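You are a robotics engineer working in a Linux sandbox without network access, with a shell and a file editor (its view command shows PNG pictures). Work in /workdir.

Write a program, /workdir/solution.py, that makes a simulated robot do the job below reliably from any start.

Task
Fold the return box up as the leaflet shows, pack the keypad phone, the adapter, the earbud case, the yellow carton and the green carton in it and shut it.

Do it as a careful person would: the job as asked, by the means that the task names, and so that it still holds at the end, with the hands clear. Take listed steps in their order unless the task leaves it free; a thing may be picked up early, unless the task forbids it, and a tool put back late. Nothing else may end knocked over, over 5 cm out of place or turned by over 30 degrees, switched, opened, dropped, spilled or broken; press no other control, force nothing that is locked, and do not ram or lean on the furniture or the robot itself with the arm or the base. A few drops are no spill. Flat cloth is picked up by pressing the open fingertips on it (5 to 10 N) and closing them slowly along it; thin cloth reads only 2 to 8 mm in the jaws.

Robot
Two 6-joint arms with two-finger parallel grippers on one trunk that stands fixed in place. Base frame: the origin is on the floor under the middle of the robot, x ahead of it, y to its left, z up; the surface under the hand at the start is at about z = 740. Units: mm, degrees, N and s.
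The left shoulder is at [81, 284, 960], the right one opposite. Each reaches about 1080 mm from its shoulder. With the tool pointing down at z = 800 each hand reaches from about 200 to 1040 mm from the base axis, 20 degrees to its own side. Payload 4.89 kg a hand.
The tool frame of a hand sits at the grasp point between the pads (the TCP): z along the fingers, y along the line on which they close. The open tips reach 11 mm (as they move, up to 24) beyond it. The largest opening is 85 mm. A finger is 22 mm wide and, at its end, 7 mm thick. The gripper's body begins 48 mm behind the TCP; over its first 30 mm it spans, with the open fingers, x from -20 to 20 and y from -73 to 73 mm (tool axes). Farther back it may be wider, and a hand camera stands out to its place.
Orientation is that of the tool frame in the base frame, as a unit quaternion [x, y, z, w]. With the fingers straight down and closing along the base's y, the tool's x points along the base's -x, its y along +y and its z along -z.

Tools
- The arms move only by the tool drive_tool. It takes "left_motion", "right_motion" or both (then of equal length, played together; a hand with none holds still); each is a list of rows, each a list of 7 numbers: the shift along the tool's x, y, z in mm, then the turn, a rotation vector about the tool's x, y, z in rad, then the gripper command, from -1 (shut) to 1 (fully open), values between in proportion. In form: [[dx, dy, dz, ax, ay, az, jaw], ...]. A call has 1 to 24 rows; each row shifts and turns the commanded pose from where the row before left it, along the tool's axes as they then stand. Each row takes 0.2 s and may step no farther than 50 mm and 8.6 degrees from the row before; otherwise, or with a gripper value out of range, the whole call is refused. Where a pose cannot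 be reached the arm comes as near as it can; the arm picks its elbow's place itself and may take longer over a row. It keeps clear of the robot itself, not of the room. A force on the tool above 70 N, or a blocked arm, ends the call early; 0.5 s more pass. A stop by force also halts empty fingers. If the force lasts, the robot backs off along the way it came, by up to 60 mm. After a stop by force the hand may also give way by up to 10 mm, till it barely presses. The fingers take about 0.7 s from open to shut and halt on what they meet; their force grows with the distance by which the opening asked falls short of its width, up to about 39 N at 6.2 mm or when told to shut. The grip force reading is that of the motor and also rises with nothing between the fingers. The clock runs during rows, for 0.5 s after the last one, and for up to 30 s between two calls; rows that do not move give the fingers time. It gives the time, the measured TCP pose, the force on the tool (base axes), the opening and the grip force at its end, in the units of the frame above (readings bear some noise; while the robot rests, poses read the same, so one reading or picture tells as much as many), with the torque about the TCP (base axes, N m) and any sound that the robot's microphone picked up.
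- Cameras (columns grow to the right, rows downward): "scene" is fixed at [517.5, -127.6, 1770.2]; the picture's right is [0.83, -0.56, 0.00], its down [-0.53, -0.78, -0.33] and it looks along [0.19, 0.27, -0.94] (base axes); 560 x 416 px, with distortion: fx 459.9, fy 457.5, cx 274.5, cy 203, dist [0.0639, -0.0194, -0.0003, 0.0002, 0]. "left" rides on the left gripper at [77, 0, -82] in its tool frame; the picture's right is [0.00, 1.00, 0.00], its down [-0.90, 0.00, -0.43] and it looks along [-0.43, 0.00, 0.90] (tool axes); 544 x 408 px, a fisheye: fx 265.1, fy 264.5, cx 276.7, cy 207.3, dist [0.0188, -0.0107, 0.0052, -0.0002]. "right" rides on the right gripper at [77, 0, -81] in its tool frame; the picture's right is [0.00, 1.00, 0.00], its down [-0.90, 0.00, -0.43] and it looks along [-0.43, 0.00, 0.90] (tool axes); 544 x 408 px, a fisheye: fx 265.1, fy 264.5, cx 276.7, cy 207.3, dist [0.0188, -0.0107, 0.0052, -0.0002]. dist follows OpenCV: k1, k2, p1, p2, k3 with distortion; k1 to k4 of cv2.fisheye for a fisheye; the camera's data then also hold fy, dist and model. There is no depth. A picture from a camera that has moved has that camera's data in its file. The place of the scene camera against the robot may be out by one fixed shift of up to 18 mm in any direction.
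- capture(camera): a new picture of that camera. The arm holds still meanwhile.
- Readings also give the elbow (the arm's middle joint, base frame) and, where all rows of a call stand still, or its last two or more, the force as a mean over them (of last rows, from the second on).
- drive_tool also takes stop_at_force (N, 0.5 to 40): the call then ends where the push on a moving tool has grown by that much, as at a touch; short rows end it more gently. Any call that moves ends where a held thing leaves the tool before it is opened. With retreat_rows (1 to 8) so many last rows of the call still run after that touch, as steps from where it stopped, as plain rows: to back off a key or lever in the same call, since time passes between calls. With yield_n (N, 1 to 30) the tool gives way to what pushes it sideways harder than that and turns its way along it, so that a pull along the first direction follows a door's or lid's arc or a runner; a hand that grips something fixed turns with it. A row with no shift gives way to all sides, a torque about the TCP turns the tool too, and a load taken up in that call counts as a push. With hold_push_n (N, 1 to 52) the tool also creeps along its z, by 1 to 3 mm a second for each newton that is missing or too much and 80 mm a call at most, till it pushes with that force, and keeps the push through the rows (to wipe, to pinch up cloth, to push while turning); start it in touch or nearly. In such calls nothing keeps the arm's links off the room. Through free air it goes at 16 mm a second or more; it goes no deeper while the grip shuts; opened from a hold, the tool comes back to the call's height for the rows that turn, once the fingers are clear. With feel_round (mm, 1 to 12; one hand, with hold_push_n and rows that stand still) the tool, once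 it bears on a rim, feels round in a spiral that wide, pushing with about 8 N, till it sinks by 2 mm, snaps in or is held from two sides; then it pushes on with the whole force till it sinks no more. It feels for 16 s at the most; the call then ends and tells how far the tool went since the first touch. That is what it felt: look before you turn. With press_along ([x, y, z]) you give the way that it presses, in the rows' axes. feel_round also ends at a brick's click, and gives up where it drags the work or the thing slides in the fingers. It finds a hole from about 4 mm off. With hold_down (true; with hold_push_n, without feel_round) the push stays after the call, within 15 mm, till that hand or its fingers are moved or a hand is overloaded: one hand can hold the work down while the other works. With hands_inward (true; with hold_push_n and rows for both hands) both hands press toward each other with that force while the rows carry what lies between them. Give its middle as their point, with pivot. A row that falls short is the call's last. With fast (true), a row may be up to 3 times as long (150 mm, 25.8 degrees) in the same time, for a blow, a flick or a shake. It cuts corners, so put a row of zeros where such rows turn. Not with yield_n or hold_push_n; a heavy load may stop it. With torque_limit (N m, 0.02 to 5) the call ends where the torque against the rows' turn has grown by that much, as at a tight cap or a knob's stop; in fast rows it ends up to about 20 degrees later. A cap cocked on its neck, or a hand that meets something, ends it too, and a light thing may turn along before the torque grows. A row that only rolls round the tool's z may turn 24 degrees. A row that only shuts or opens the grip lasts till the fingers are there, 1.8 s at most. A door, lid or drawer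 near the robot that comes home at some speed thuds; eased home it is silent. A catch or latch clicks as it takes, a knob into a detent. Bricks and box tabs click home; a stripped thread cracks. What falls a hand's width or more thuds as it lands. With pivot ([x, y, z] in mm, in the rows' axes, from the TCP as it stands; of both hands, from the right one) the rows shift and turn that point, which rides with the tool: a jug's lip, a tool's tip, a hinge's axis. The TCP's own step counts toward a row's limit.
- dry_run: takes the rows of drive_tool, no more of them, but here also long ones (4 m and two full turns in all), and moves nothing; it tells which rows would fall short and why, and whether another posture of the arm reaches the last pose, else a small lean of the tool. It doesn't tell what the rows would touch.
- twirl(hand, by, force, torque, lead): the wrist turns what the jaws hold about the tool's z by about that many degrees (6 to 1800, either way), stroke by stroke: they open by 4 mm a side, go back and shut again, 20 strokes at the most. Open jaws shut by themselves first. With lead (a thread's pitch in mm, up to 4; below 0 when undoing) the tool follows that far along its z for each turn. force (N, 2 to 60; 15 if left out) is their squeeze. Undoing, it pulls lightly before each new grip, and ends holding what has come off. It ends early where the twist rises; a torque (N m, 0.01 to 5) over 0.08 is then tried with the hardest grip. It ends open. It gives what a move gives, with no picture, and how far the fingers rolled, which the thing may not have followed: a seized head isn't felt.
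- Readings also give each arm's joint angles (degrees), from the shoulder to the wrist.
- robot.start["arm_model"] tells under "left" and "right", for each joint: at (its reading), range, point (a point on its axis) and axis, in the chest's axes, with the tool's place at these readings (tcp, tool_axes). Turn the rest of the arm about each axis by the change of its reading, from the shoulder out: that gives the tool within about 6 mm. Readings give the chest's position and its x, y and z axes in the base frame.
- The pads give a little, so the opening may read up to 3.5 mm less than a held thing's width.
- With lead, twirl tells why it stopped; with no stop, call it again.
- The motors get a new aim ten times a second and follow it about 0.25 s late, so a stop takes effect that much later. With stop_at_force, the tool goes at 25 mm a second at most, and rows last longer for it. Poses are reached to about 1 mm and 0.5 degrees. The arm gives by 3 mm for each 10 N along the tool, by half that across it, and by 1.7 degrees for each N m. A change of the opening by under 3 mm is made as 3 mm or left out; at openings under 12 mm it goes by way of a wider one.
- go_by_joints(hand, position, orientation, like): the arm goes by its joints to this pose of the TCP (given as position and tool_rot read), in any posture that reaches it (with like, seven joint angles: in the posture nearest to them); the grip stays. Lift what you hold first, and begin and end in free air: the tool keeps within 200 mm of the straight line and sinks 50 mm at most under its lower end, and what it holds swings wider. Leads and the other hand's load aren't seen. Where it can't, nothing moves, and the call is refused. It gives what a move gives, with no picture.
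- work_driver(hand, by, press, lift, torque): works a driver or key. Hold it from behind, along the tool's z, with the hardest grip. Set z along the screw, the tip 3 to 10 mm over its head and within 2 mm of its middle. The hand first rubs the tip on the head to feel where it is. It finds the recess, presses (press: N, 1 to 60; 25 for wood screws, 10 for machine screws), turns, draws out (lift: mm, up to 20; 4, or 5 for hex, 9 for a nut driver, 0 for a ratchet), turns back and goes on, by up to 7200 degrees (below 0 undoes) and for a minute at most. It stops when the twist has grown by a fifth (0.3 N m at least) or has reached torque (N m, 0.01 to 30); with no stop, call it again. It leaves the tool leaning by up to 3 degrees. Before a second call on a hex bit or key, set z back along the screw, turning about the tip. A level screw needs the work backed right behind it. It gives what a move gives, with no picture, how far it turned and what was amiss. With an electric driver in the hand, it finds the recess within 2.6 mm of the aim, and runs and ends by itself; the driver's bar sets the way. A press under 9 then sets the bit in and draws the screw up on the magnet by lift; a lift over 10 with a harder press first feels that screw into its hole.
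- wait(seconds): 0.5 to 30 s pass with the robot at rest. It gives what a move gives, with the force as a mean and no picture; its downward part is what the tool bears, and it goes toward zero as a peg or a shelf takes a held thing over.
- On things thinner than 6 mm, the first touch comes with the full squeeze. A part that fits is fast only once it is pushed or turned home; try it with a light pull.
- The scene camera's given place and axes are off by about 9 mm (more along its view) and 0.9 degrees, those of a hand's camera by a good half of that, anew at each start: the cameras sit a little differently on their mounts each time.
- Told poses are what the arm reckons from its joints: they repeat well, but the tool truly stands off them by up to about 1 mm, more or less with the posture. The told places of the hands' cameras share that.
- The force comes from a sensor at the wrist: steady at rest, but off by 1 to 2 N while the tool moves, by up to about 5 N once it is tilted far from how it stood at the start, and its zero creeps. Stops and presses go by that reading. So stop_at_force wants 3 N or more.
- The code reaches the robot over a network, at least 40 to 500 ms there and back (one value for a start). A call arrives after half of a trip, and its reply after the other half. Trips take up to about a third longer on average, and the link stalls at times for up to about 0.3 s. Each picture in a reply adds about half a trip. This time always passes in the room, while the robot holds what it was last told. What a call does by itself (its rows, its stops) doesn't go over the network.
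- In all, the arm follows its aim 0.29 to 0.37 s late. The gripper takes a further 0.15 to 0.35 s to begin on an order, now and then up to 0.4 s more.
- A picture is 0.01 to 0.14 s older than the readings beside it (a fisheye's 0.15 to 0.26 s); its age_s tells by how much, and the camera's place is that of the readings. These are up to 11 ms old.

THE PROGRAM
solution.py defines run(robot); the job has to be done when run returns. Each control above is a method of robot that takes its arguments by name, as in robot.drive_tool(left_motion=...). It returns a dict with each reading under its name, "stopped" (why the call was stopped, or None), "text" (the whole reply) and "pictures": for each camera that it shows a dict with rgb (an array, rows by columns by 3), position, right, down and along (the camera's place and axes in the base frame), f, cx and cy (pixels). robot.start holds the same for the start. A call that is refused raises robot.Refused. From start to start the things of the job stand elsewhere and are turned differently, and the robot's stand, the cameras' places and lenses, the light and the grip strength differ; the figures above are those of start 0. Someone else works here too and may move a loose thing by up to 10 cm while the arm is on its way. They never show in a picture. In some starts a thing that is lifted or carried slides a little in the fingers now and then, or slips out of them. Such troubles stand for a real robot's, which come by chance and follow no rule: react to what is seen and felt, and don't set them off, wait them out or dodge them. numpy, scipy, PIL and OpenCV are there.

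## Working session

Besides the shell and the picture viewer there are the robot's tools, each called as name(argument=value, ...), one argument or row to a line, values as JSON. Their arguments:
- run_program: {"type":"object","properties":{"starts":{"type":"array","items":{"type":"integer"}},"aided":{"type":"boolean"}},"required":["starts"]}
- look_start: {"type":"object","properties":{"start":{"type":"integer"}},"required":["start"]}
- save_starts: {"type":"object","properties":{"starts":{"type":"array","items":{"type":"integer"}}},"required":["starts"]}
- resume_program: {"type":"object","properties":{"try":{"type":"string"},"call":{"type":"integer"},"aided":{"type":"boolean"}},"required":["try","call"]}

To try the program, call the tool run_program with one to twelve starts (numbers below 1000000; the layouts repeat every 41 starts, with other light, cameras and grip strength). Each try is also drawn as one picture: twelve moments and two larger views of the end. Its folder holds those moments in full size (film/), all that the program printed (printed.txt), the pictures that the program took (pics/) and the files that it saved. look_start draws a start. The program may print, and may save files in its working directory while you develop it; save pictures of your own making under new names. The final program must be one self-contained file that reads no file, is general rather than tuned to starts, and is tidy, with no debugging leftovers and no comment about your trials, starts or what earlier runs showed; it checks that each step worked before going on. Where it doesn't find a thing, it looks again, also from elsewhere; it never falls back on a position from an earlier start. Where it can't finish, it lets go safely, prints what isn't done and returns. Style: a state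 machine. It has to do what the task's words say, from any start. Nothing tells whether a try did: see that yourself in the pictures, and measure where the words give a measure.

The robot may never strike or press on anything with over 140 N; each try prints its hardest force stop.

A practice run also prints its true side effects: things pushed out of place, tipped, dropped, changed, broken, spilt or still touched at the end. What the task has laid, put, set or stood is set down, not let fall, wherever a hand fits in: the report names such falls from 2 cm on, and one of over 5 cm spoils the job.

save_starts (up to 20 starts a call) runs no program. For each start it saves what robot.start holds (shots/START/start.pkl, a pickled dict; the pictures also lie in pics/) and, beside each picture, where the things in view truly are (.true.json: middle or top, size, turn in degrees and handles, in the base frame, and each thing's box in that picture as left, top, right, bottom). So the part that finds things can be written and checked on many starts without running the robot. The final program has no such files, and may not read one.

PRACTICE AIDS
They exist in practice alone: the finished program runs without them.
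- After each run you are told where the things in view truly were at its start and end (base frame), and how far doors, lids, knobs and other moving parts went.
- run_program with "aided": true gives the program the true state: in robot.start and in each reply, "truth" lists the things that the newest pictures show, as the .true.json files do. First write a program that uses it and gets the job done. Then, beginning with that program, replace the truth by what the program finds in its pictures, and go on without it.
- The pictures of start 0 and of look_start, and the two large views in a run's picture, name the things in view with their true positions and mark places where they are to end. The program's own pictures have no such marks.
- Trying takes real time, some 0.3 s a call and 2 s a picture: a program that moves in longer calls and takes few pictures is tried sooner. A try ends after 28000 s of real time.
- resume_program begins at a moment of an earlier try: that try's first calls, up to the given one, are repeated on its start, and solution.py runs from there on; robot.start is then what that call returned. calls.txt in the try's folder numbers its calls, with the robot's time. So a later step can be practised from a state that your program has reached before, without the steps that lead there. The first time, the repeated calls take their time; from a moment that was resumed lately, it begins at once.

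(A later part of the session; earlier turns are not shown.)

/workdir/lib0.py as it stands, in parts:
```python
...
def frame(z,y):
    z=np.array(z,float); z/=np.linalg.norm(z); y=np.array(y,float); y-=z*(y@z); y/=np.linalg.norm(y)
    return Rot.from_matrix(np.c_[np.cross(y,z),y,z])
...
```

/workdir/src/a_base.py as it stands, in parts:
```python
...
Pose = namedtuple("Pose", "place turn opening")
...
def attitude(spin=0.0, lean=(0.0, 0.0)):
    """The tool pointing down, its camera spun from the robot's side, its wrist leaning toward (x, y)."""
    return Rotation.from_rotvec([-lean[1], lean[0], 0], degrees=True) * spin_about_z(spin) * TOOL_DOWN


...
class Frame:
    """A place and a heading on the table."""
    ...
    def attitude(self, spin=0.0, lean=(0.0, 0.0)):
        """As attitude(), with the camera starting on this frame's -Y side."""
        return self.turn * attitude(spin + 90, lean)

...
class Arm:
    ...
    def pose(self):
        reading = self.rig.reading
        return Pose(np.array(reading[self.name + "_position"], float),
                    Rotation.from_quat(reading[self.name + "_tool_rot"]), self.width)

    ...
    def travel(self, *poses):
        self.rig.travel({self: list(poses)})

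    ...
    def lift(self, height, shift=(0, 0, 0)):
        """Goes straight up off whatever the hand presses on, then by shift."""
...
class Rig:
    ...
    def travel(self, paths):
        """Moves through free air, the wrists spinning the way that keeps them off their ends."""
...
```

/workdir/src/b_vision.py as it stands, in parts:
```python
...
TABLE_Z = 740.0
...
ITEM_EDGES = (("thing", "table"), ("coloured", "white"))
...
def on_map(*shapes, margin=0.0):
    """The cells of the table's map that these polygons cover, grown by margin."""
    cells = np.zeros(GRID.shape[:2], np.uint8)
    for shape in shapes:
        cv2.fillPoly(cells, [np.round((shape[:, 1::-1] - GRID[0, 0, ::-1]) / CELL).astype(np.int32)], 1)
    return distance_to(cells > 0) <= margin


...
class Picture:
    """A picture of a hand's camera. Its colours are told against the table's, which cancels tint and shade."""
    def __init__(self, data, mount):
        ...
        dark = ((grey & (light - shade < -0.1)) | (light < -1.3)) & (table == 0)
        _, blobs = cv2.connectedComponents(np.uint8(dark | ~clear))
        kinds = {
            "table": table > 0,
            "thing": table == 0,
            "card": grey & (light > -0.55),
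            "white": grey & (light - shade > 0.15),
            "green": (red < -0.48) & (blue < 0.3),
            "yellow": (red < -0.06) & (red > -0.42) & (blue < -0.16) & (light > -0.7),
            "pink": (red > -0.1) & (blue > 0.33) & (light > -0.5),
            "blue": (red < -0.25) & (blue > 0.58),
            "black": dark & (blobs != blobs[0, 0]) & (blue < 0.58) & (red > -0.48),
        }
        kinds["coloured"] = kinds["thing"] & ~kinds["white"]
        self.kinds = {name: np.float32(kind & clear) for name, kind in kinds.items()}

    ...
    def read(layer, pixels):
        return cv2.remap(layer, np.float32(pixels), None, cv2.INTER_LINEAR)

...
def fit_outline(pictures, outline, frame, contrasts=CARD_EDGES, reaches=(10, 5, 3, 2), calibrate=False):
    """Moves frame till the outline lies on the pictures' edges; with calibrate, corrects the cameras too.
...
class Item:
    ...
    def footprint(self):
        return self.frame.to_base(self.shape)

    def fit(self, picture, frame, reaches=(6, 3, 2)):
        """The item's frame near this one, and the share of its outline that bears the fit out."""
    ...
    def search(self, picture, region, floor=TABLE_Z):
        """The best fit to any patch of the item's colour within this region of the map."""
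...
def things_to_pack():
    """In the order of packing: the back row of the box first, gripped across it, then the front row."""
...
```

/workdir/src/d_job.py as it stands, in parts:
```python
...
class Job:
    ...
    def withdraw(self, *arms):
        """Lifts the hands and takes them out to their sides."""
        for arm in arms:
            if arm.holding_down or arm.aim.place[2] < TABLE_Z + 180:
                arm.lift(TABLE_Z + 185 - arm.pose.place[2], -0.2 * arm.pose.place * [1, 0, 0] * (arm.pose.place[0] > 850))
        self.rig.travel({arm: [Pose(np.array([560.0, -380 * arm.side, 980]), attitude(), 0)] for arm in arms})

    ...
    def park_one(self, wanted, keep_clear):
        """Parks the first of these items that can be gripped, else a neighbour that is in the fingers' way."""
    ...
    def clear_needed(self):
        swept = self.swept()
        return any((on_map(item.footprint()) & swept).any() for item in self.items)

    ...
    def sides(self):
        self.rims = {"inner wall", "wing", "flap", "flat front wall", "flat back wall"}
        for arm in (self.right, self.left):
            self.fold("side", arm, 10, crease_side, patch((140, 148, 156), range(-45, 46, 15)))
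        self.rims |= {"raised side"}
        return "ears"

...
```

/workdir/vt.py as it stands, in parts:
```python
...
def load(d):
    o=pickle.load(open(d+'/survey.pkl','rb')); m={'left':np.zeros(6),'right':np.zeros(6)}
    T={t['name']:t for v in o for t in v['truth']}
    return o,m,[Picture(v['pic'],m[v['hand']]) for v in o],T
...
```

```bash
cd /workdir && cat src/d_job.py; cat src/z_dev.py; cat build.py
```

```text
# --------------------------------------------------------------------------------------------- the job

BLANK_MIDDLE = (0, 48)
WORK_ZONE = np.array([(-200, -170), (200, -170), (200, 262), (-200, 262)])  # where the fingers work on the box
TRAY = np.array([(-124, -63), (124, -63), (124, 62), (-124, 62)])
RAISED_LID = np.array([(-122, 75), (122, 75), (122, 195), (-122, 195)])
GRIP_HEIGHT = 4.5   # of the fingertips over the foot of a gripped thing
GRIP_SLACK = 14.0   # by how much the fingers are wider than the thing as they come down

Grasp = namedtuple("Grasp", "arm axis pose hover")


def patch(xs, ys, zs=(0,)):
    return np.array([[(x, y, z) for x in xs for y in ys for z in zs]], float)


def hand_points(pose):
    """Points on the skin of a hand's fingers, body and camera."""
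    half, tip = pose.opening / 2, tip_reach(pose.opening)
    blocks = [patch((-11, 0, 11), (-half - wide, -half, half, half + wide), (tip - back,))
              for back, wide in ((0, 8), (15, 11), (35, 22))]
    blocks += [patch((-20, 20), range(-72, 73, 24), (-48,)), patch((55, 77, 100), (-25, 0, 25), (-62, -100))]
    return pose.place + pose.turn.apply(np.concatenate(blocks, 1)[0])


def cells_of(points):
    cells = np.round((points[:, :2] - GRID[0, 0]) / CELL).astype(int)
    return tuple(np.clip(cells, 0, np.array(GRID.shape[:2]) - 1).T)


class Job:
    """The state machine. Each state does one step, checks it and returns the name of the next state."""

    STEPS = {
        "survey": "finding the blank and the things",
        "clear": "clearing room for the blank",
        "steer": "sliding the blank in front of the robot",
        "sides": "folding up the sides",
        "ears": "folding in the ears",
        "front_wall": "rolling the front wall in",
        "flap": "creasing the lid's flap",
        "wings": "creasing the lid's wings",
        "back_wall": "raising the back wall",
        "pack": "packing the things",
        "shut": "shutting the lid",
    }
    MISHAPS_ALLOWED = {"clear": 8, "pack": 10}

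    def __init__(self, robot):
        self.rig = Rig(robot)
        self.left, self.right = self.rig.arms
        self.mounts = {arm.name: np.zeros(6) for arm in self.rig.arms}
        self.items = things_to_pack()
        self.rims = set(FLAT_BLANK)  # the rims that the box shows against the table at present
        self.done = set()            # the folds made so far
        self.box = self.goal = self.table = None
        self.state = "survey"

    def run(self):
        mishaps = Counter()
        while self.state:
            try:
                self.state = self.step()
            except (Trouble, self.rig.robot.Refused) as trouble:
                mishaps[self.state] += 1
                print(f"Trouble in {self.STEPS[self.state]}: {trouble}")
                if not self.let_go() or mishaps[self.state] > self.MISHAPS_ALLOWED.get(self.state, 4):
                    return self.report()
        print("The box is folded, packed and shut.")

    def step(self):
        return getattr(self, self.state)()

    def report(self):
        steps = list(self.STEPS)
        print("Not done:", "; ".join(self.STEPS[state] for state in steps[steps.index(self.state):]))
        print("Not in the box:", ", ".join(item.name for item in self.items if not item.packed) or "nothing")

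    # Hands

    def withdraw(self, *arms):
        """Lifts the hands and takes them out to their sides."""
        for arm in arms:
            if arm.holding_down or arm.aim.place[2] < TABLE_Z + 180:
                arm.lift(TABLE_Z + 185 - arm.pose.place[2], -0.2 * arm.pose.place * [1, 0, 0] * (arm.pose.place[0] > 850))
        self.rig.travel({arm: [Pose(np.array([560.0, -380 * arm.side, 980]), attitude(), 0)] for arm in arms})

    def let_go(self):
        """Sets down or frees whatever the hands have, and withdraws them; tells whether that worked."""
        for _ in range(3):
            try:
                for arm in sorted(self.rig.arms, key=lambda arm: arm.holding_down):
                    arm.take_aim_from_reading()
                    if arm.aim.opening == 0 and arm.width > 1:
                        if arm.width > 14:
                            arm.touch(shifted(arm.aim, UP * min(TABLE_Z + 22 - arm.aim.place[2], -1)))
                        arm.grip(min(arm.width + GRIP_SLACK, FULL_OPENING))
                    self.withdraw(arm)
                return True
            except (Trouble, self.rig.robot.Refused) as trouble:
                print("Trouble in letting go:", trouble)
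        return False

    # Eyes

    def look(self, *arms):
        self.rig.wait(0.5)
        return [Picture(self.rig.robot.capture(camera=arm.name)["pictures"][arm.name], self.mounts[arm.name])
                for arm in arms]

    def overviews(self):
        """Yields ever more pictures of the whole table, from ever other places."""
        pictures = []
        for views in (((620, 250, 1080, 0, 0), (760, 270, 1050, 0, -24)),
                      ((600, 330, 1020, 70, 0), (780, 330, 1000, 70, -10)),
                      ((520, 170, 1100, 0, -15), (700, 400, 1000, -40, -20))):
            for x, y, z, spin, lean in views:
                self.rig.travel({arm: [Pose(np.array([x, -y * arm.side, z], float),
                                            attitude(spin * arm.side, (lean, 0)), 0)] for arm in self.rig.arms})
                pictures += self.look(*self.rig.arms)
            yield pictures

    def fit_box(self, pictures):
        """Brings the box's frame up to date; tells whether the pictures showed the box."""
        outline = box_outline(sorted(self.rims))
        for guess in (lambda: self.box, lambda: sweep_for_box(pictures, outline, self.box)):
            frame, seen = fit_outline(pictures, outline, guess())
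            if pins_down(outline, seen) > 6 and share_bare(pictures, outline, frame) < 0.1:
                self.box = frame
                return True
        return False

    def watch_box(self, arm, far=False):
        """Looks at the box from above with this hand, at its lid if far, and returns the picture."""
        for x, y, z in ((70, 10, 180), (120, -20, 230), (170, 20, 250)):
            arm.travel(self.box.finger((x * arm.side, y + 50 * far, z), 0, (0, -20 * far)))
            pictures = self.look(arm)
            if self.fit_box(pictures):
                return pictures[0]
        if not any(other.holding_down for other in self.rig.arms):
            self.withdraw(arm)
            if any(self.fit_box(pictures) for pictures in self.overviews()):
                raise Trouble("the box was moved")
        raise Trouble("the box can't be made out")

    def shows_table(self, picture, points, side=1):
        """Whether the table is in plain view at or through these points of the box's frame."""
        points = self.box.to_base(points * [side, 1, 1])
        table, card = (picture.shows(kind, points).mean() for kind in ("table", "card"))
        return table > 0.4 and card < 0.15

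    def find_item(self, item, pictures):
        """Looks for the item all over the table in these pictures; tells whether it is there."""
        others = [other.footprint() for other in self.items if other is not item and other.frame and not other.packed]
        region = self.table & ~on_map(*others, margin=12) if item.colour == "black" else self.table
        fits = [(*item.search(picture, region), picture) for picture in pictures]
        fits = [(score - np.linalg.norm(picture.place - frame.origin) / 2500, frame)
                for frame, score, picture in fits if score > (0.55 if item.colour == "black" else 0.3)]
        if fits:
            item.frame = max(fits, key=lambda fit: fit[0])[1]
        return bool(fits)

    def find_items(self, items, pictures=()):
        missing = [item for item in items if not self.find_item(item, pictures)]
        if missing:
            self.withdraw(*self.rig.arms)
            for pictures in self.overviews():
                missing = [item for item in missing if not self.find_item(item, pictures)]
                if not missing:
                    return self.withdraw(*self.rig.arms)
            raise Trouble("not found: " + ", ".join(item.name for item in missing))

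    # Picking and placing

    def obstacles(self, item):
        """A map of how high everything but this item stands over the table."""
        heights = np.where(~self.table & (GRID[..., 0] > self.goal.origin[0]) & (abs(GRID[..., 1]) < 470), 150.0, 0)
        shapes = [(other.footprint(), 24) for other in self.items if other is not item]
        if "back wall" in self.done:
            shapes += [(self.box.to_base(RAISED_LID), 145)]
            heights[on_map(self.box.to_base(TRAY), margin=4) & ~on_map(self.box.to_base(TRAY * [0.93, 0.8]))] = 47
        for shape, height in shapes:
            heights = np.maximum(heights, height * on_map(shape, margin=4))
        return heights

    def plan_grasp(self, item, packing):
        """The best way to take the item, or None; for packing the tool has to be upright and across its berth."""
        heights, options = self.obstacles(item), []
        for arm, axis, flip, tilt in product(self.rig.arms, (0, 1), (0, 180), (0, 10, -10, 18, -18, 26, -26, 32, -32)):
            spin = wrap(item.frame.yaw + 90 * axis - 90 + flip)
            if item.size[axis] + GRIP_SLACK > FULL_OPENING + 2 or abs(spin) > 125 or (
                    packing and (tilt or axis != item.grip_axis)):
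                continue
            turn = attitude(spin, tilt * ray(spin))
            tips = item.frame.origin + UP * (GRIP_HEIGHT + 11 * abs(sin(tilt)))
            pose = Pose(tips - turn.apply(UP * tip_reach(item.size[axis])), turn,
                        min(item.size[axis] + GRIP_SLACK, FULL_OPENING))
            hover = shifted(pose, turn.apply([-20, 0, -85]))
            reach = min(arm.reach_margin(pose), arm.reach_margin(hover))
            skin = np.concatenate([hand_points(pose), hand_points(hover)])
            if reach > 14 and (skin[:, 2] - TABLE_Z > heights[cells_of(skin)]).all():
                across = max(0, arm.side * item.frame.origin[1])
                options.append((3 * abs(tilt) + abs(spin) / 10 + across + 20 * (axis != item.grip_axis)
                                + max(0, 40 - reach), Grasp(arm, axis, pose, hover)))
        return min(options, key=lambda option: option[0])[1] if options else None

    def pick(self, item, packing):
        """Looks at the item from close by and grips it. Returns the grasp, or None if it lies otherwise than thought."""
        grasp = self.plan_grasp(item, packing)
        arm, expected = grasp.arm, item.frame
        other = self.rig.arm(-arm.side)
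        if other.aim.place[1] * arm.side < 300 - item.frame.origin[1] * -arm.side:
            self.withdraw(other)
        arm.travel(*self.way_round_lid(arm.aim, grasp.hover))
        picture, = self.look(arm)
        frame, score = item.search(picture, on_map(item.footprint(), margin=40), item.frame.origin[2])
        if score < 0.6:
            self.find_items([item], [picture])
            raise Trouble(f"the {item.name} isn't where it was")
        item.frame = frame
        grasp = self.plan_grasp(item, packing)
        if (not grasp or grasp.arm is not arm or np.linalg.norm(frame.origin - expected.origin) > 15
                or np.degrees((grasp.pose.turn * arm.aim.turn.inv()).magnitude()) > 30):
            return None
        arm.travel(shifted(grasp.pose, grasp.pose.turn.apply(-26 * UP)))
        if arm.touch(grasp.pose, 5) and height_over(arm, grasp.pose) > 4:
            raise Trouble(f"a finger met something on its way down to the {item.name}")
        arm.grip(0)
        if not -5.5 < arm.width - item.size[grasp.axis] < 2.5:
            raise Trouble(f"the {item.name} isn't squarely in the fingers")
        return grasp

    def way_round_lid(self, start, end):
        """The poses that take a hand to end without its brushing the raised lid."""
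        heights = 165.0 * on_map(self.box.to_base(RAISED_LID), margin=15) * ("back wall" in self.done)
        skin = np.concatenate([hand_points(pose._replace(place=place)) for pose in (start, end)
                               for place in np.linspace(start.place, end.place, 12)])
        if (skin[:, 2] - TABLE_Z > heights[cells_of(skin)]).all():
            return [end]
        return [*(shifted(pose, UP * max(0, TABLE_Z + 190 - pose.place[2])) for pose in (start, end)), end]

    def carry(self, item, grasp, way, end):
        """Takes the gripped item along the way and sets it down with the tool at end."""
        arm, width = grasp.arm, grasp.arm.width
        for pose in (*way, shifted(end, UP * (way[-1].place[2] - end.place[2]))):
            arm.travel(pose._replace(opening=0))
            if arm.width < width - 6:
                raise Trouble(f"the {item.name} slipped out of the fingers")
        arm.touch(shifted(end, -5 * UP)._replace(opening=0), 4)
        if height_over(arm, end) > 9:
            raise Trouble(f"the {item.name} came down on something")
        arm.grip(min(width + 10, FULL_OPENING))
        arm.move(shifted(arm.aim, UP * 30), shifted(arm.aim, UP * 85))

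    def park(self, item, keep_clear):
        """Moves the item to the nearest free spot from which it can be packed."""
        grasp = self.pick(item, packing=False)
        if not grasp:
            return
        radius = np.hypot(*item.size[:2]) / 2
        others = on_map(*(other.footprint() for other in self.items if other is not item))
        room = np.minimum(distance_to(~self.table | others) - 26, distance_to(keep_clear) - 6) - radius
        shoulder = np.array([60, -420 * grasp.arm.side])
        cost = (np.linalg.norm(GRID - item.frame.origin[:2], axis=-1) + 50 * np.maximum(0, -room)
                + 20 * np.maximum(0, np.linalg.norm(GRID - shoulder, axis=-1) - 860)
                + 20 * np.maximum(0, grasp.arm.side * GRID[..., 1]))
        spot = GRID[np.unravel_index(cost.argmin(), cost.shape)]
        shift = np.array([*spot, TABLE_Z]) - item.frame.origin
        raised = shifted(grasp.pose, UP * (50 if "back wall" in self.done else 30))
        self.carry(item, grasp, [raised], shifted(grasp.pose, shift))
        item.frame = Frame(*spot, TABLE_Z, item.frame.yaw)

    def stow(self, item):
        """Takes the item in over a side wall and sets it down in its berth."""
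        grasp = self.pick(item, packing=True)
        if not grasp:
            return
        spins = (0,) if item.berth_closing == 0 else (-90, 90)
        turn = min((self.box.attitude(spin) for spin in spins),
                   key=lambda turn: abs(spin_and_lean(turn)[0] - spin_and_lean(grasp.pose.turn)[0]))
        height = grasp.pose.place[2] - item.frame.origin[2]
        side = np.sign(self.box.to_local(item.frame.origin)[0])
        raised = shifted(grasp.pose, UP * (TABLE_Z + 49 - item.frame.origin[2]))
        gate = Pose(self.box.to_base((215 * side, item.berth[1], height + 49)), turn, 0)
        self.carry(item, grasp, [raised, gate], Pose(self.box.to_base((*item.berth, height + CARD)), turn, 0))
        item.frame = Frame(*self.box.to_base((*item.berth, CARD)), self.box.yaw + item.berth_closing + 90 * item.grip_axis)
        item.packed = True

    def park_one(self, wanted, keep_clear):
        """Parks the first of these items that can be gripped, else a neighbour that is in the fingers' way."""
        loose = [item for item in self.items if not item.packed and item not in wanted]
        loose.sort(key=lambda item: np.linalg.norm(item.frame.origin - wanted[0].frame.origin))
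        for item in wanted + loose[:2]:
            if self.plan_grasp(item, packing=False):
                return self.park(item, keep_clear)
        self.withdraw(*self.rig.arms)
        self.find_items(wanted)
        raise Trouble(f"there is no way to grip the {wanted[0].name}")

    # Steering the blank

    def strokes(self):
        """The strokes that bring the blank to its goal: for each, where its middle starts and how far it turns."""
        turn = wrap(self.goal.yaw - self.box.yaw)
        count = int(abs(turn) // 70) + 1
        return [((self.goal if k else self.box).to_base(BLANK_MIDDLE), turn / count) for k in range(count)]

    def swept(self):
        """The cells that the blank and the fingers will pass over."""
        start, end = (frame.to_base(BLANK_MIDDLE) for frame in (self.box, self.goal))
        turn = wrap(self.goal.yaw - self.box.yaw)
        frames = [Frame(*middle, self.box.yaw) for middle in np.linspace(start, end, 20)]
        frames += [Frame(*end, self.box.yaw + angle) for angle in np.linspace(0, turn, 40)]
        blank = on_map(*(frame.to_base(BLANK_SHAPE - BLANK_MIDDLE) for frame in frames), margin=10)
        return blank | on_map(self.goal.to_base(WORK_ZONE))

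    def at_goal(self):
        across, along, _ = self.goal.to_local(self.box.origin)
        return abs(across) < 15 and -12 < along < 8 and abs(wrap(self.box.yaw - self.goal.yaw)) < 4

    # States

    def survey(self):
        """Finds the blank, corrects the cameras by it, and maps the table and the things."""
        for overview in self.overviews():
            self.box, seen = search_blank(overview)
            if seen > 0.35:
                break
        else:
            raise Trouble("the blank isn't in view")
        x, y, _ = self.box.to_base(BLANK_MIDDLE)
        close = []
        for arm in self.rig.arms:
            self.withdraw(self.rig.arm(-arm.side))
            for out, height, spin in ((60, 260, 80), (20, 200, 0), (20, 280, -70)):
                arm.travel(Pose(np.array([min(x - 50, 710), y / 2 - out * arm.side, TABLE_Z + height]),
                                attitude(spin * arm.side), 0))
                close += self.look(arm)
        self.withdraw(self.right)
        outline = box_outline(FLAT_BLANK)
        self.box, seen = fit_outline(overview + close, outline, self.box, reaches=(14, 8, 4, 2, 2), calibrate=True)
        if seen.mean() < 0.5 or share_bare(close, outline, self.box) > 0.1:
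            raise Trouble("the pictures of the blank don't agree")
        self.table, edge = table_top(overview, self.box.to_base(BLANK_SHAPE))
        self.goal = Frame(np.clip(720, edge + 125, edge + 165), 0, TABLE_Z, -90)
        self.find_items(self.items, overview + close)
        return "clear"

    def clear(self):
        """Parks what lies in the blank's way."""
        swept = self.swept()
        in_way = [item for item in self.items if (on_map(item.footprint()) & swept).any()]
        if not in_way:
            return "steer"
        self.park_one(in_way, swept)
        return "clear"

    def steer(self):
        """Slides and turns the blank under two fingers to where both hands reach all of it."""
        self.withdraw(self.left)
        picture = self.watch_box(self.right)
        for item in self.items:
            self.find_item(item, [picture])
        if self.clear_needed():
            return "clear"
        if self.at_goal():
            return "sides"
        end = self.goal.to_base(BLANK_MIDDLE)
        for start, turn in self.strokes():
            def fingers(*stations):
                return {arm: [self.goal.finger(self.goal.to_local(middle) + [*90 * arm.side * ray(angle), z], 0,
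                                               (20 * arm.side, -12), (arm.side, -1)) for middle, angle, z in stations]
                        for arm in self.rig.arms}

            self.rig.travel(fingers((start, -turn / 2, 60)))
            self.rig.move(fingers((start, -turn / 2, 24)))
            if self.rig.move(fingers((start, -turn / 2, 6)), stop_at_force=5):
                raise Trouble("something lies on the blank")
            self.rig.move(fingers((start, -turn / 2, -3), (end, -turn / 2, -3),
                                  *((end, angle, -3) for angle in np.linspace(-turn / 2, turn / 2, 8))), step=12)
            self.rig.move(fingers((end, turn / 2, 60)))
        self.box = self.goal
        return "steer"

    def clear_needed(self):
        swept = self.swept()
        return any((on_map(item.footprint()) & swept).any() for item in self.items)

    def hold_for(self, worker, y):
        """Has the other hand hold the blank down at y, and the worker look at it. Returns the picture."""
        holder = self.rig.arm(-worker.side)
        if not holder.holding_down:
            if not worker.holding_down:
                self.withdraw(holder)
                self.watch_box(worker, y > 100)
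                self.withdraw(worker)
            hold_flat(holder, self.box, y)
        if worker.holding_down:
            worker.lift(80)
        return self.watch_box(worker, y > 100)

    def fold(self, name, worker, y, crease, gone):
        """Makes a fold unless it is made; gone are points where the table shows once it is."""
        if (name, worker.side) not in self.done:
            if not self.shows_table(self.hold_for(worker, y), gone, worker.side):
                crease(worker, self.box)
                if not self.shows_table(self.watch_box(worker, y > 100), gone, worker.side):
                    raise Trouble(f"the {worker.name} {name} didn't stay folded")
            self.done.add((name, worker.side))

    def sides(self):
        self.rims = {"inner wall", "wing", "flap", "flat front wall", "flat back wall"}
        for arm in (self.right, self.left):
            self.fold("side", arm, 10, crease_side, patch((140, 148, 156), range(-45, 46, 15)))
        self.rims |= {"raised side"}
        return "ears"

    def ears(self):
        def crease_both(arm, box):
            for end in (1, -1):
                crease_ear(arm, box, end)

        for arm in (self.left, self.right):
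            self.fold("ears", arm, 10, crease_both, patch((121.6,), (-85, -78, -71, 71, 78, 85), (28, 34)))
        return "front_wall"

    def front_wall(self):
        self.hold_for(self.right, 10)
        self.rims -= {"inner wall", "flat front wall"}
        lift_front_wall(self.right, self.box)
        roll_front_wall(self.right, self.box)
        for x in (55, 75, 20):
            if self.rig.clicks < 2:
                seat_tabs(self.right, self.box, x)
        if self.rig.clicks < 2:
            raise Trouble("the tabs didn't click home")
        self.rims |= {"raised front"}
        self.watch_box(self.right)
        self.left.lift(80)
        hold_flat(self.left, self.box, 160)
        return "flap"

    def flap(self):
        self.hold_for(self.right, 160)
        self.rims -= {"flap"}
        crease_flap(self.right, self.box)
        return "wings"

    def wings(self):
        self.rims -= {"wing"}
        for arm in (self.right, self.left):
            self.fold("wing", arm, 160, crease_wing, patch((136, 141, 146), range(150, 191, 10)))
        return "back_wall"

    def back_wall(self):
        self.hold_front_wall()
        self.rims -= {"flat back wall"}
        self.done.add("back wall")
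        raise_back_wall(self.right, self.box)
        self.withdraw(self.right)
        self.withdraw(self.left)
        return "pack"

    def hold_front_wall(self):
        self.withdraw(self.left)
        if self.right.holding_down:
            self.right.lift(100)
        self.watch_box(self.right)
        self.right.travel(self.box.finger((150, 10, 190)))
        hold_front_wall(self.left, self.box)
        self.fit_box(self.look(self.right))

    def pack(self):
        """Packs the next item; when all are in, makes sure of it."""
        loose = [item for item in self.items if not item.packed]
        if loose:
            item = loose[0]
            if self.plan_grasp(item, packing=True):
                self.stow(item)
            else:
                self.park_one([item], on_map(self.box.to_base(WORK_ZONE)))
            return "pack"
        self.withdraw(self.left)
        self.watch_box(self.right)
        return "shut"

    def shut(self):
        self.hold_front_wall()
        swing_lid(self.right, self.box)
        tuck_flap(self.left, self.right, self.box)
        self.withdraw(self.left)
        if lid_height(self.right, self.box) > 45:
            self.right.move(self.box.finger((0, -30, 41)), step=3)
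        self.right.lift(30)
        height = lid_height(self.right, self.box)
        self.withdraw(self.right)
        if height > 48:
            raise Trouble("the lid doesn't stay down")
        return None


def run(robot):
    Job(robot).run()


# ---- dev harness
import pickle,sys,time,base64,traceback
np.set_printoptions(formatter={'float':lambda v:'%.1f'%v},linewidth=200)
class Spy:
    def __init__(s,r):
        s.r=r; s.start=r.start; s.Refused=r.Refused; s.n=0; s.T={}; s.old={}; s.job=None; s.f=open('log.txt','w'); s.clock=0; s.pics=[]; s.see(r.start)
    def out(s,*a): print(*a,file=s.f,flush=True)
    def see(s,r):
        new={}
        for t in r.get('truth') or []:
            n=t['name'].replace('return box ',''); s.T[n]=t
            if 'now' in t: new[''.join(w[0] for w in n.split()).upper()]=round(t['now'])
        ch=' '.join(f'{k}={v}' for k,v in sorted(new.items()) if abs(s.old.get(k,0)-v)>=2); s.old.update({k:v for k,v in new.items() if abs(s.old.get(k,0)-v)>=2})
        b=s.T.get('return box'); j=s.job
        if b and j and j.box and any(t['name']=='return box' for t in r.get('truth') or []):
            e=j.box.to_local(b['centre'])[:2]; y=wrap(b['yaw']-j.box.yaw)
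            if abs(e).max()>1.7 or abs(y)>.9 or b['tilt']: ch+=' box%s%.1f'%(e,y)+(' tilt%d'%b['tilt'] if b['tilt'] else '')
        return ch
    def __getattr__(s,name):
        def call(**kw):
            s.n+=1
            who=[f.name for f in traceback.extract_stack()[:-1] if f.name not in ('move','travel','wait','touch','<lambda>','<listcomp>','call','step','run','note','<genexpr>')][-1]
            r=getattr(s.r,name)(**kw); ch=s.see(r); o=''
            if name=='drive_tool':
                s.clock=r['clock']; F=s.job.box or Frame(0,0,0,0)
                for h in ('left','right'):
                    if h+'_motion' in kw:
                        o+=f" {h[0]}{F.to_local(r[h+'_position'])} F{F.turn.inv().apply(r[h+'_wrist_force'])} w{r[h+'_gripper_width']:.0f}"
                o+=' '+' | '.join(l[:(14 if 'as was asked' in l else 200)] for l in r['text'].split('\n') if not l.startswith(('clock','left_','right_','chest','left joints','right joints','truth')))
            if name=='capture':
                c=kw['camera']; o=c+str(len(s.pics))
                s.pics.append(dict(pic=dict(r['pictures'][c]),hand=c,truth=r.get('truth'),state=s.job.state,who=who,n=s.n,rims=set(s.job.rims),box=s.job.box and (*s.job.box.origin,s.job.box.yaw)))
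            if name!='wait' or ch: s.out(f'{s.n} [{s.clock:.0f}] {who}',o,ch)
            return r
        return call
class Dev(Job):
    def step(s):
        spy=s.rig.robot; fr=lambda f:f and (*f.origin,f.yaw)
        ctx=dict(state=s.state,mounts=s.mounts,rims=s.rims,done=s.done,box=fr(s.box),goal=fr(s.goal),table=None if s.table is None else np.packbits(s.table),clicks=s.rig.clicks,
                 items=[(fr(i.frame),i.packed) for i in s.items],hold=[a.holding_down for a in s.rig.arms],opening=[a.aim.opening for a in s.rig.arms])
        if s.rig.reading is not spy.start or spy.n==0: pickle.dump(ctx,open(f'ctx_{spy.n}.pkl','wb'))
        spy.out(f'=== {s.state} after call {spy.n} [{spy.clock:.0f}]', 'box',s.box and np.array(fr(s.box)))
        if s.state in STOP: return None
        try: return super().step()
        except (Trouble,spy.Refused) as t:
            spy.out('!!!',t)
            if HALT: raise SystemExit
            raise
def run(robot):
    spy=Spy(robot); job=Dev(spy); spy.job=job
    if CTX:
        c=pickle.loads(base64.b64decode(CTX)); fr=lambda f:f and Frame(*f)
        job.state=c['state']; job.mounts=c['mounts']; job.rims=c['rims']; job.done=c['done']; job.box=fr(c['box']); job.goal=fr(c['goal']); job.rig.clicks=c['clicks']
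        job.table=np.unpackbits(c['table'])[:GRID[...,0].size].reshape(GRID.shape[:2])>0
        for i,(f,p) in zip(job.items,c['items']): i.frame=fr(f); i.packed=p
        for a,h,o in zip(job.rig.arms,c['hold'],c['opening']): a.holding_down=h; a.aim=a.aim._replace(opening=o)
    try: job.run()
    except SystemExit: pass
    finally:
        pickle.dump(dict(pics=spy.pics,mounts=job.mounts),open('pics.pkl','wb'))
        spy.out('END',spy.clock,' '.join(f'{k}={v}' for k,v in sorted(spy.old.items())))
import sys,base64,glob
a=sys.argv[1:]
s=''.join(open(f'src/{n}.py').read() for n in ('a_base','b_vision','c_fold','d_job'))
if 'final' not in a:
    ctx=[x for x in a if x.endswith('.pkl')]
    s+=open('src/z_dev.py').read()+f"\nSTOP={[x[5:] for x in a if x.startswith('stop=')]!r}\nHALT={'halt' in a}\nCTX={base64.b64encode(open(ctx[0],'rb').read()) if ctx else None!r}\n"
open('solution.py','w').write(s); compile(s,'solution.py','exec')
```

```bash
cd /workdir && ls runs/037_start0 runs/037_start0/pics; cat runs/037_start0/printed.txt; python - <<'E'
import pickle,numpy as np,cv2
d=pickle.load(open('runs/037_start0/pics.pkl','rb'))
p=d['pics'][-1]
print(p['truth'])
cv2.imwrite('v/a.png',cv2.resize(np.hstack([d['pics'][-2]['pic']['rgb'],p['pic']['rgb']])[...,::-1],None,fx=1.3,fy=1.3))
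c=pickle.load(open('runs/037_start0/ctx_40.pkl','rb'));print(c['items'],c['goal'])
E
```

```text
runs/037_start0:
calls.txt
ctx_0.pkl
ctx_29.pkl
ctx_40.pkl
film
film.png
log.txt
pics
pics.pkl
printed.txt
solution.py

runs/037_start0/pics:
000_left.json
000_left.png
000_right.json
000_right.png
000_scene.json
000_scene.png
003_left.json
003_left.png
004_right.json
004_right.png
008_left.json
008_left.png
009_right.json
009_right.png
014_left.json
014_left.png
018_left.json
018_left.png
022_left.json
022_left.png
027_right.json
027_right.png
031_right.json
031_right.png
034_right.json
034_right.png
040_right.json
040_right.png
054_right.json
054_right.png
[{'name': 'return box', 'centre': [745.0, 21.0, 741.0], 'size': [243.0, 121.0, 3.0], 'yaw': -62.0, 'tilt': 0, 'foot_top_z': [740.0, 743.0]}, {'name': 'keypad phone', 'centre': [744.0, -270.0, 748.0], 'size': [44.0, 98.0, 17.0], 'yaw': -172.0, 'tilt': 0, 'foot_top_z': [740.0, 757.0]}, {'name': 'return box inside', 'top': [747.0, 22.0, 743.0], 'size': [216.0, 84.0], 'yaw': -62.0}, {'name': 'adapter', 'centre': [917.0, 323.0, 749.0], 'size': [36.0, 44.0, 18.0], 'yaw': 62.0, 'tilt': 0, 'foot_top_z': [740.0, 758.0]}, {'name': 'earbud case', 'centre': [616.0, 369.0, 749.0], 'size': [48.0, 42.0, 18.0], 'yaw': 32.0, 'tilt': 0, 'foot_top_z': [740.0, 758.0]}, {'name': 'yellow carton', 'centre': [919.0, -208.0, 749.0], 'size': [38.0, 72.0, 18.0], 'yaw': -59.0, 'tilt': 0, 'foot_top_z': [740.0, 758.0]}, {'name': 'green carton', 'centre': [785.0, 379.0, 748.0], 'size': [38.0, 56.0, 17.0], 'yaw': 162.0, 'tilt': 0, 'foot_top_z': [740.0, 757.0]}, {'name': 'return box right back ear', 'centre': [884.0, -66.0, 741.0], 'handles': [[897.0, -54.0, 741.0]], 'moves': 'turns', 'axis': [0.48, -0.88, 0.0], 'pivot': [863.0, -77.0, 741.0], 'now': 0.0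, 'shut_open': [90.0, 0.0]}, {'name': 'return box right side', 'centre': [813.0, -104.0, 741.0], 'moves': 'turns', 'axis': [-0.88, -0.48, 0.0], 'pivot': [803.0, -86.0, 741.0], 'now': 0.0, 'shut_open': [90.0, 0.0]}, {'name': 'return box right lid wing', 'centre': [948.0, -19.0, 741.0], 'handles': [[961.0, -24.0, 741.0]], 'moves': 'turns', 'axis': [-0.88, -0.48, 0.0], 'pivot': [939.0, -7.0, 741.0], 'now': 0.0, 'shut_open': [90.0, 0.0]}, {'name': 'return box leaflet', 'centre': [1097.0, -48.0, 873.0], 'size': [420.0, 193.0, 265.0], 'yaw': -96.0, 'tilt': 0, 'foot_top_z': [740.0, 1005.0]}, {'name': 'return box right front ear', 'centre': [740.0, -143.0, 741.0], 'handles': [[721.0, -149.0, 741.0]], 'moves': 'turns', 'axis': [-0.48, 0.88, 0.0], 'pivot': [763.0, -132.0, 741.0], 'now': 0.0, 'shut_open': [90.0, 0.0]}, {'name': 'return box back wall', 'centre': [817.0, 60.0, 741.0], 'moves': 'turns', 'axis': [0.48, -0.88, 0.0], 'pivot': [798.0, 50.0, 741.0], 'now': -0.0, 'shut_open': [90.0, 0.0]}, {'name': 'return box lid', 'centre': [883.0, 96.0, 741.0], 'moves': 'turns', 'axis': [0.48, -0.88, 0.0], 'pivot': [834.0, 69.0, 741.0], 'now': -0.0, 'shut_open': [90.0, 0.0]}, {'name': 'return box front wall', 'centre': [674.0, -18.0, 741.0], 'moves': 'turns', 'axis': [-0.48, 0.88, 0.0], 'pivot': [692.0, -8.0, 741.0], 'now': -0.0, 'shut_open': [90.0, 0.0]}, {'name': 'return box lid flap', 'centre': [946.0, 130.0, 741.0], 'handles': [[954.0, 134.0, 741.0]], 'moves': 'turns', 'axis': [0.48, -0.88, 0.0], 'pivot': [932.0, 122.0, 741.0], 'now': 0.0, 'shut_open': [90.0, 0.0]}]
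[((np.float64(744.0), np.float64(-272.0), np.float64(740.0), 7.893617883492226), False), ((np.float64(919.8166837871911), np.float64(-207.24840841593527), np.float64(740.0), 119.89855001173197), False), ((np.float64(785.5970414135433), np.float64(379.00712896991763), np.float64(740.0), 162.09959476311002), False), ((np.float64(916.8709699527185), np.float64(323.96163098208666), np.float64(740.0), -117.77447240714935), False), ((np.float64(617.2986306463749), np.float64(371.1835740478129), np.float64(740.0), 29.75560743618695), False)] (np.float64(713.0), np.float64(0.0), np.float64(740.0), -90.0)
```

View /workdir/v/a.png

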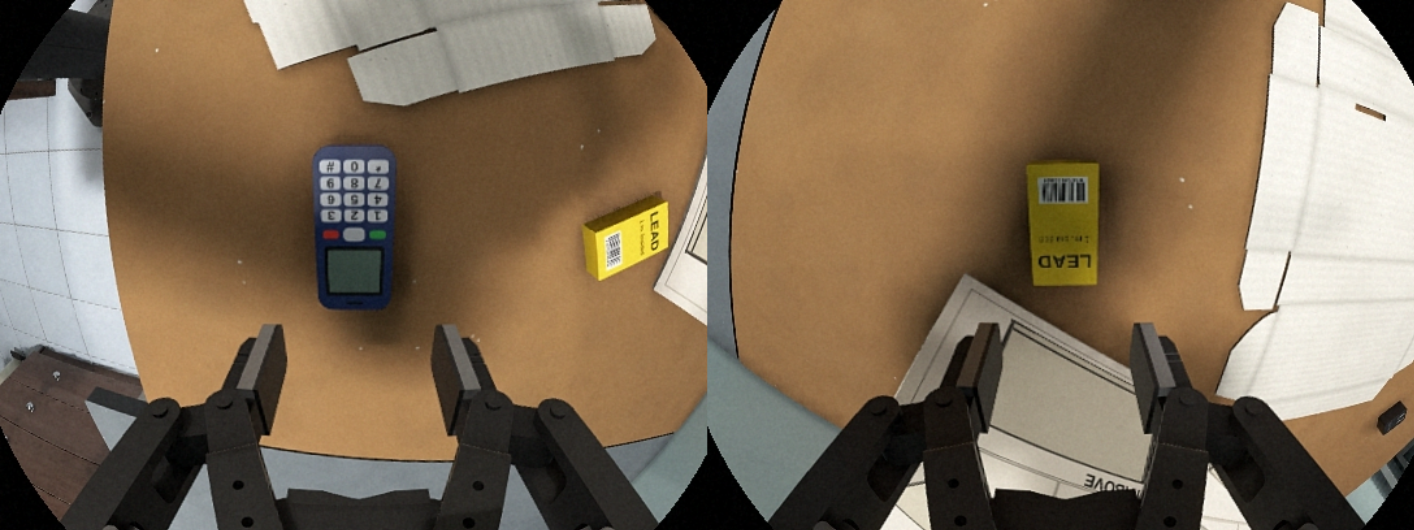

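```bash
cd /workdir && cat vt.py; cat vt4.py; cat > vt5.py <<'E'
import pickle,numpy as np,cv2,sys
exec(open('src/a_base.py').read()+open('src/b_vision.py').read())
d=pickle.load(open('runs/037_start0/pics.pkl','rb'))
p=d['pics'][-1]; P=Picture(p['pic'],d['mounts'][p['hand']])
it=things_to_pack()[1]; it.frame=Frame(919.8,-207.2,740,119.9)
f,s=it.search(P,on_map(it.footprint(),margin=40)); print(f and (f.origin,f.yaw),s)
f,s=it.fit(P,it.frame); print(f.origin,f.yaw,s)
fr,seen=fit_outline([P],it.outline,it.frame,ITEM_EDGES,(6,3,2)); print(seen.astype(int))
im=np.hstack([P.kinds[k] for k in ('yellow','table')])*255
cv2.imwrite('v/a.png',im)
print(P.rgb[160,270],P.rgb[175,260],P.rgb[160,230],P.rgb[100,100])
E
python vt5.py
```

```text
import pickle,glob,time,sys
exec(open('src/a_base.py').read()+open('src/b_vision.py').read())
np.set_printoptions(precision=1,suppress=True,linewidth=200)
def load(d):
    o=pickle.load(open(d+'/survey.pkl','rb')); m={'left':np.zeros(6),'right':np.zeros(6)}
    T={t['name']:t for v in o for t in v['truth']}
    return o,m,[Picture(v['pic'],m[v['hand']]) for v in o],T
def trueframe(T):
    b=T['return box']; ax=[t['axis'] for n,t in T.items() if n=='return box front wall' or n=='return box back wall']
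    return b['centre'],b['yaw']
if __name__=='__main__':
  for d in sorted(glob.glob('runs/03[56]*')):
    o,m,P,T=load(d); t=time.time()
    f,s=search_blank(P[:4]); t1=time.time()-t
    c,y=trueframe(T)
    O=box_outline(FLAT_BLANK)
    g,seen=fit_outline(P,O,f,CARD_EDGES,(14,8,4,2,2),calibrate=True)
    print(d[5:],'coarse',f.origin[:2]-c[:2],'%.1f %.2f'%(wrap(f.yaw-y),s),'fine',g.origin[:2]-c[:2],'%.1f %.2f'%(wrap(g.yaw-y),seen.mean()),m['left'],m['right'],'t %.1f %.1f'%(t1,time.time()-t-t1))
    print('    single',*[fit_outline([p],O,g)[0].origin[:2]-g.origin[:2] for p in P])
from vt import *
O=box_outline(FLAT_BLANK); ims=[]
def kindimg(p):
    k=p.kinds; im=np.zeros(p.rgb.shape,np.uint8)+60
    for n,c in (('table',(0,70,140)),('card',(160,160,160)),('white',(255,255,255)),('green',(0,200,0)),('yellow',(0,255,255)),('pink',(200,100,255)),('blue',(255,0,0)),('black',(0,0,0))): im[k[n]>0]=c
    return im
if __name__=='__main__':
  for d,k in (('runs/035_start0',2),('runs/036_start19',2),('runs/036_start6',2)):
    o,m,P,T=load(d); p=P[k]
    ims.append(np.vstack([p.rgb.astype(np.uint8)[::-1,::-1,::-1],kindimg(p)[::-1,::-1]]))
  cv2.imwrite('v/a.png',np.hstack(ims))
(array([ 920.38924171, -206.73520524,  740.        ]), 120.61814211777846) 0.5392156862745098
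[ 920.39085922 -206.73048683  740.        ] 120.62147903006394 0.5392156862745098
[1 1 1 1 1 1 1 1 1 1 1 1 1 1 1 1 1 1 1 1 1 1 1 0 0 1 1 1 1 1 1 1 1 1 0 0 0
 0 0 0 0 0 0 0 0 1 1 1 1 1 1 1 1 1 1 1 1 1 1 1 1 1 1 1 1 1 1 1]
[105.  92.  16.] [100.  86.  12.] [80. 60. 37.] [171. 128.  81.][ WARN:0@0.680] global loadsave.cpp:1063 imwrite_ Unsupported depth image for selected encoder is fallbacked to CV_8U.
```

View /workdir/v/a.png

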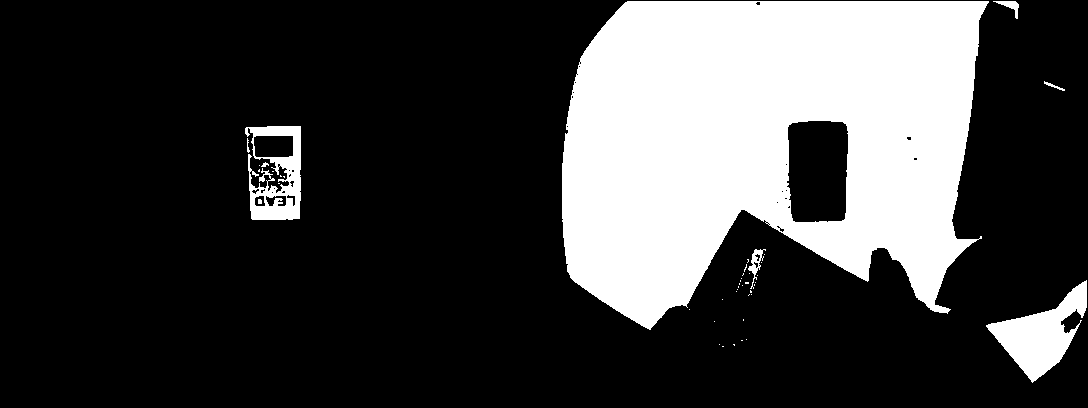

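```bash
cd /workdir && python - <<'E'
import re
p='src/b_vision.py'; s=open(p).read()
s=s.replace("(blue < -0.16) & (light > -0.7),","(blue < -0.16) & (light - shade > -0.6),")
open(p,'w').write(s)
p='src/d_job.py'; s=open(p).read()
s=s.replace('''        """Lifts the hands and takes them out to their sides."""
        for arm in arms:
            if arm.holding_down or arm.aim.place[2] < TABLE_Z + 180:
                arm.lift(TABLE_Z + 185 - arm.pose.place[2], -0.2 * arm.pose.place * [1, 0, 0] * (arm.pose.place[0] > 850))
        self.rig.travel({arm: [Pose(np.array([560.0, -380 * arm.side, 980]), attitude(), 0)] for arm in arms})
''','''        """Lifts the hands and takes them out to their sides, unless they are there."""
        rests = {arm: [Pose(np.array([560.0, -380 * arm.side, 980]), attitude(), 0)] for arm in arms}
        rests = {arm: path for arm, path in rests.items() if np.linalg.norm(arm.aim.place - path[0].place) > 5}
        for arm in rests:
            if arm.holding_down or arm.aim.place[2] < TABLE_Z + 100:
                arm.lift(max(TABLE_Z + 105 - arm.pose.place[2], 20))
            if arm.aim.place[2] < TABLE_Z + 180:
                x, y, _ = arm.aim.place
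                arm.travel(arm.aim._replace(place=np.array([min(x, 850), y, TABLE_Z + 185])))
        if rests:
            self.rig.travel(rests)
''')
s=s.replace('''        other = self.rig.arm(-arm.side)
        if other.aim.place[1] * arm.side < 300 - item.frame.origin[1] * -arm.side:
            self.withdraw(other)
''','''        self.withdraw(self.rig.arm(-arm.side))
''')
s=s.replace("if score < 0.6:","if score < 0.45:")
s=s.replace('''        swept = self.swept()
        in_way = [item for item in self.items if (on_map(item.footprint()) & swept).any()]
        if not in_way:
            return "steer"
        self.park_one(in_way, swept)
''','''        in_way = self.in_way()
        if not in_way:
            return "steer"
        self.park_one(in_way, self.swept())
''')
s=s.replace("if self.clear_needed():","if self.in_way():")
s=s.replace('''    def clear_needed(self):
        swept = self.swept()
        return any((on_map(item.footprint()) & swept).any() for item in self.items)

''','')
s=s.replace('''    def at_goal(self):''','''    def in_way(self):
        swept = self.swept()
        return [item for item in self.items if (on_map(item.footprint()) & swept).any()]

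    def at_goal(self):''')
open(p,'w').write(s)
E
python build.py halt runs/037_start0/ctx_40.pkl; cat last.sh
```

```text
for d in $(ls -d /workdir/runs/* | tail -${1:-1}); do echo $d; cat $(find $d -name log.txt) | cut -c1-260; done
```

resume_program(
  try="runs/037_start0",
  call=40,
  aided=true,
)

```text
start 0: the program ran to its end; ended at 115 s after 29 calls; force stops 1, the hardest at 70 N; side effects: return box is still touched; return box back is still touched; picture: runs/038_start0/film.png
truly, at the start (base frame, mm): return box middle [745.0, 21.0, 741.0], turned -62.0 degrees; keypad phone middle [725.0, -237.0, 748.0], turned -172.0 degrees; return box inside top [747.0, 22.0, 743.0], turned -62.0 degrees; adapter middle [917.0, 323.0, 749.0], turned 62.0 degrees; earbud case middle [616.0, 369.0, 749.0], turned 32.0 degrees; yellow carton middle [919.0, -208.0, 749.0], turned -59.0 degrees; green carton middle [785.0, 379.0, 748.0], turned 162.0 degrees; return box right front ear middle [740.0, -143.0, 741.0], turned to 0.0 degrees (shut 90.0, open 0.0); return box inner wall middle [632.0, -40.0, 741.0], turned to -0.0 degrees (shut 90.0, open 0.0); return box wall top middle [653.0, -29.0, 741.0], turned to -0.0 degrees (shut 90.0, open 0.0); return box front wall middle [674.0, -18.0, 741.0], turned to -0.0 degrees (shut 90.0, open 0.0); return box right side middle [813.0, -104.0, 741.0], turned to 0.0 degrees (shut 90.0, open 0.0); return box left back ear middle [748.0, 184.0, 741.0], turned to 0.0 degrees (shut 90.0, open 0.0); return box left lid wing middle [823.0, 213.0, 741.0], turned to 0.0 degrees (shut 90.0, open 0.0); return box left side middle [677.0, 146.0, 741.0], turned to 0.0 degrees (shut 90.0, open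 0.0); return box left front ear middle [605.0, 106.0, 741.0], turned to 0.0 degrees (shut 90.0, open 0.0)
truly, at the end (base frame, mm): return box middle [722.0, -17.0, 741.0], turned -63.0 degrees; keypad phone middle [744.0, -270.0, 748.0], turned -172.0 degrees; return box inside top [723.0, -16.0, 743.0], turned -63.0 degrees; adapter middle [917.0, 323.0, 749.0], turned 62.0 degrees; earbud case middle [616.0, 369.0, 749.0], turned 32.0 degrees; yellow carton middle [898.0, -249.0, 749.0], turned -59.0 degrees; green carton middle [785.0, 379.0, 748.0], turned 162.0 degrees; return box left back ear middle [729.0, 146.0, 742.0], turned to 1.3 degrees (shut 90.0, open 0.0); return box right side middle [787.0, -144.0, 742.0], turned to 1.3 degrees (shut 90.0, open 0.0); return box right back ear middle [858.0, -106.0, 742.0], turned to 1.4 degrees (shut 90.0, open 0.0); return box back wall middle [794.0, 20.0, 741.0], turned to 0.0 degrees (shut 90.0, open 0.0); return box left side middle [657.0, 109.0, 742.0], turned to 1.2 degrees (shut 90.0, open 0.0); return box left lid wing middle [804.0, 173.0, 742.0], turned to 0.1 degrees (shut 90.0, open 0.0); return box lid middle [862.0, 55.0, 742.0], turned to 0.0 degrees (shut 90.0, open 0.0); return box right front ear middle [713.0, -181.0, 742.0], turned to -0.0 degrees (shut 90.0, open 0.0); return box right lid wing middle [924.0, -61.0, 742.0], turned to 0.2 degrees (shut 90.0, open 0.0)
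truly, parts that move: return box right front ear turns from 90 (shut) to 0 (open) degrees: 0 at the start, 0 to 0 on the way, -0 at the end; return box inner wall turns from 90 (shut) to 0 (open) degrees: -0 at the start, -0 to -0 on the way, -0 at the end; return box wall top turns from 90 (shut) to 0 (open) degrees: -0 at the start, -0 to -0 on the way, -0 at the end; return box front wall turns from 90 (shut) to 0 (open) degrees: -0 at the start, -0 to 0.1 on the way, 0.1 at the end; return box right side turns from 90 (shut) to 0 (open) degrees: 0 at the start, 0 to 1.3 on the way, 1.3 at the end; return box left back ear turns from 90 (shut) to 0 (open) degrees: 0 at the start, 0 to 1.3 on the way, 1.3 at the end; return box left lid wing turns from 90 (shut) to 0 (open) degrees: 0 at the start, 0 to 0.1 on the way, 0.1 at the end; return box left side turns from 90 (shut) to 0 (open) degrees: 0 at the start, 0 to 1.3 on the way, 1.2 at the end
```

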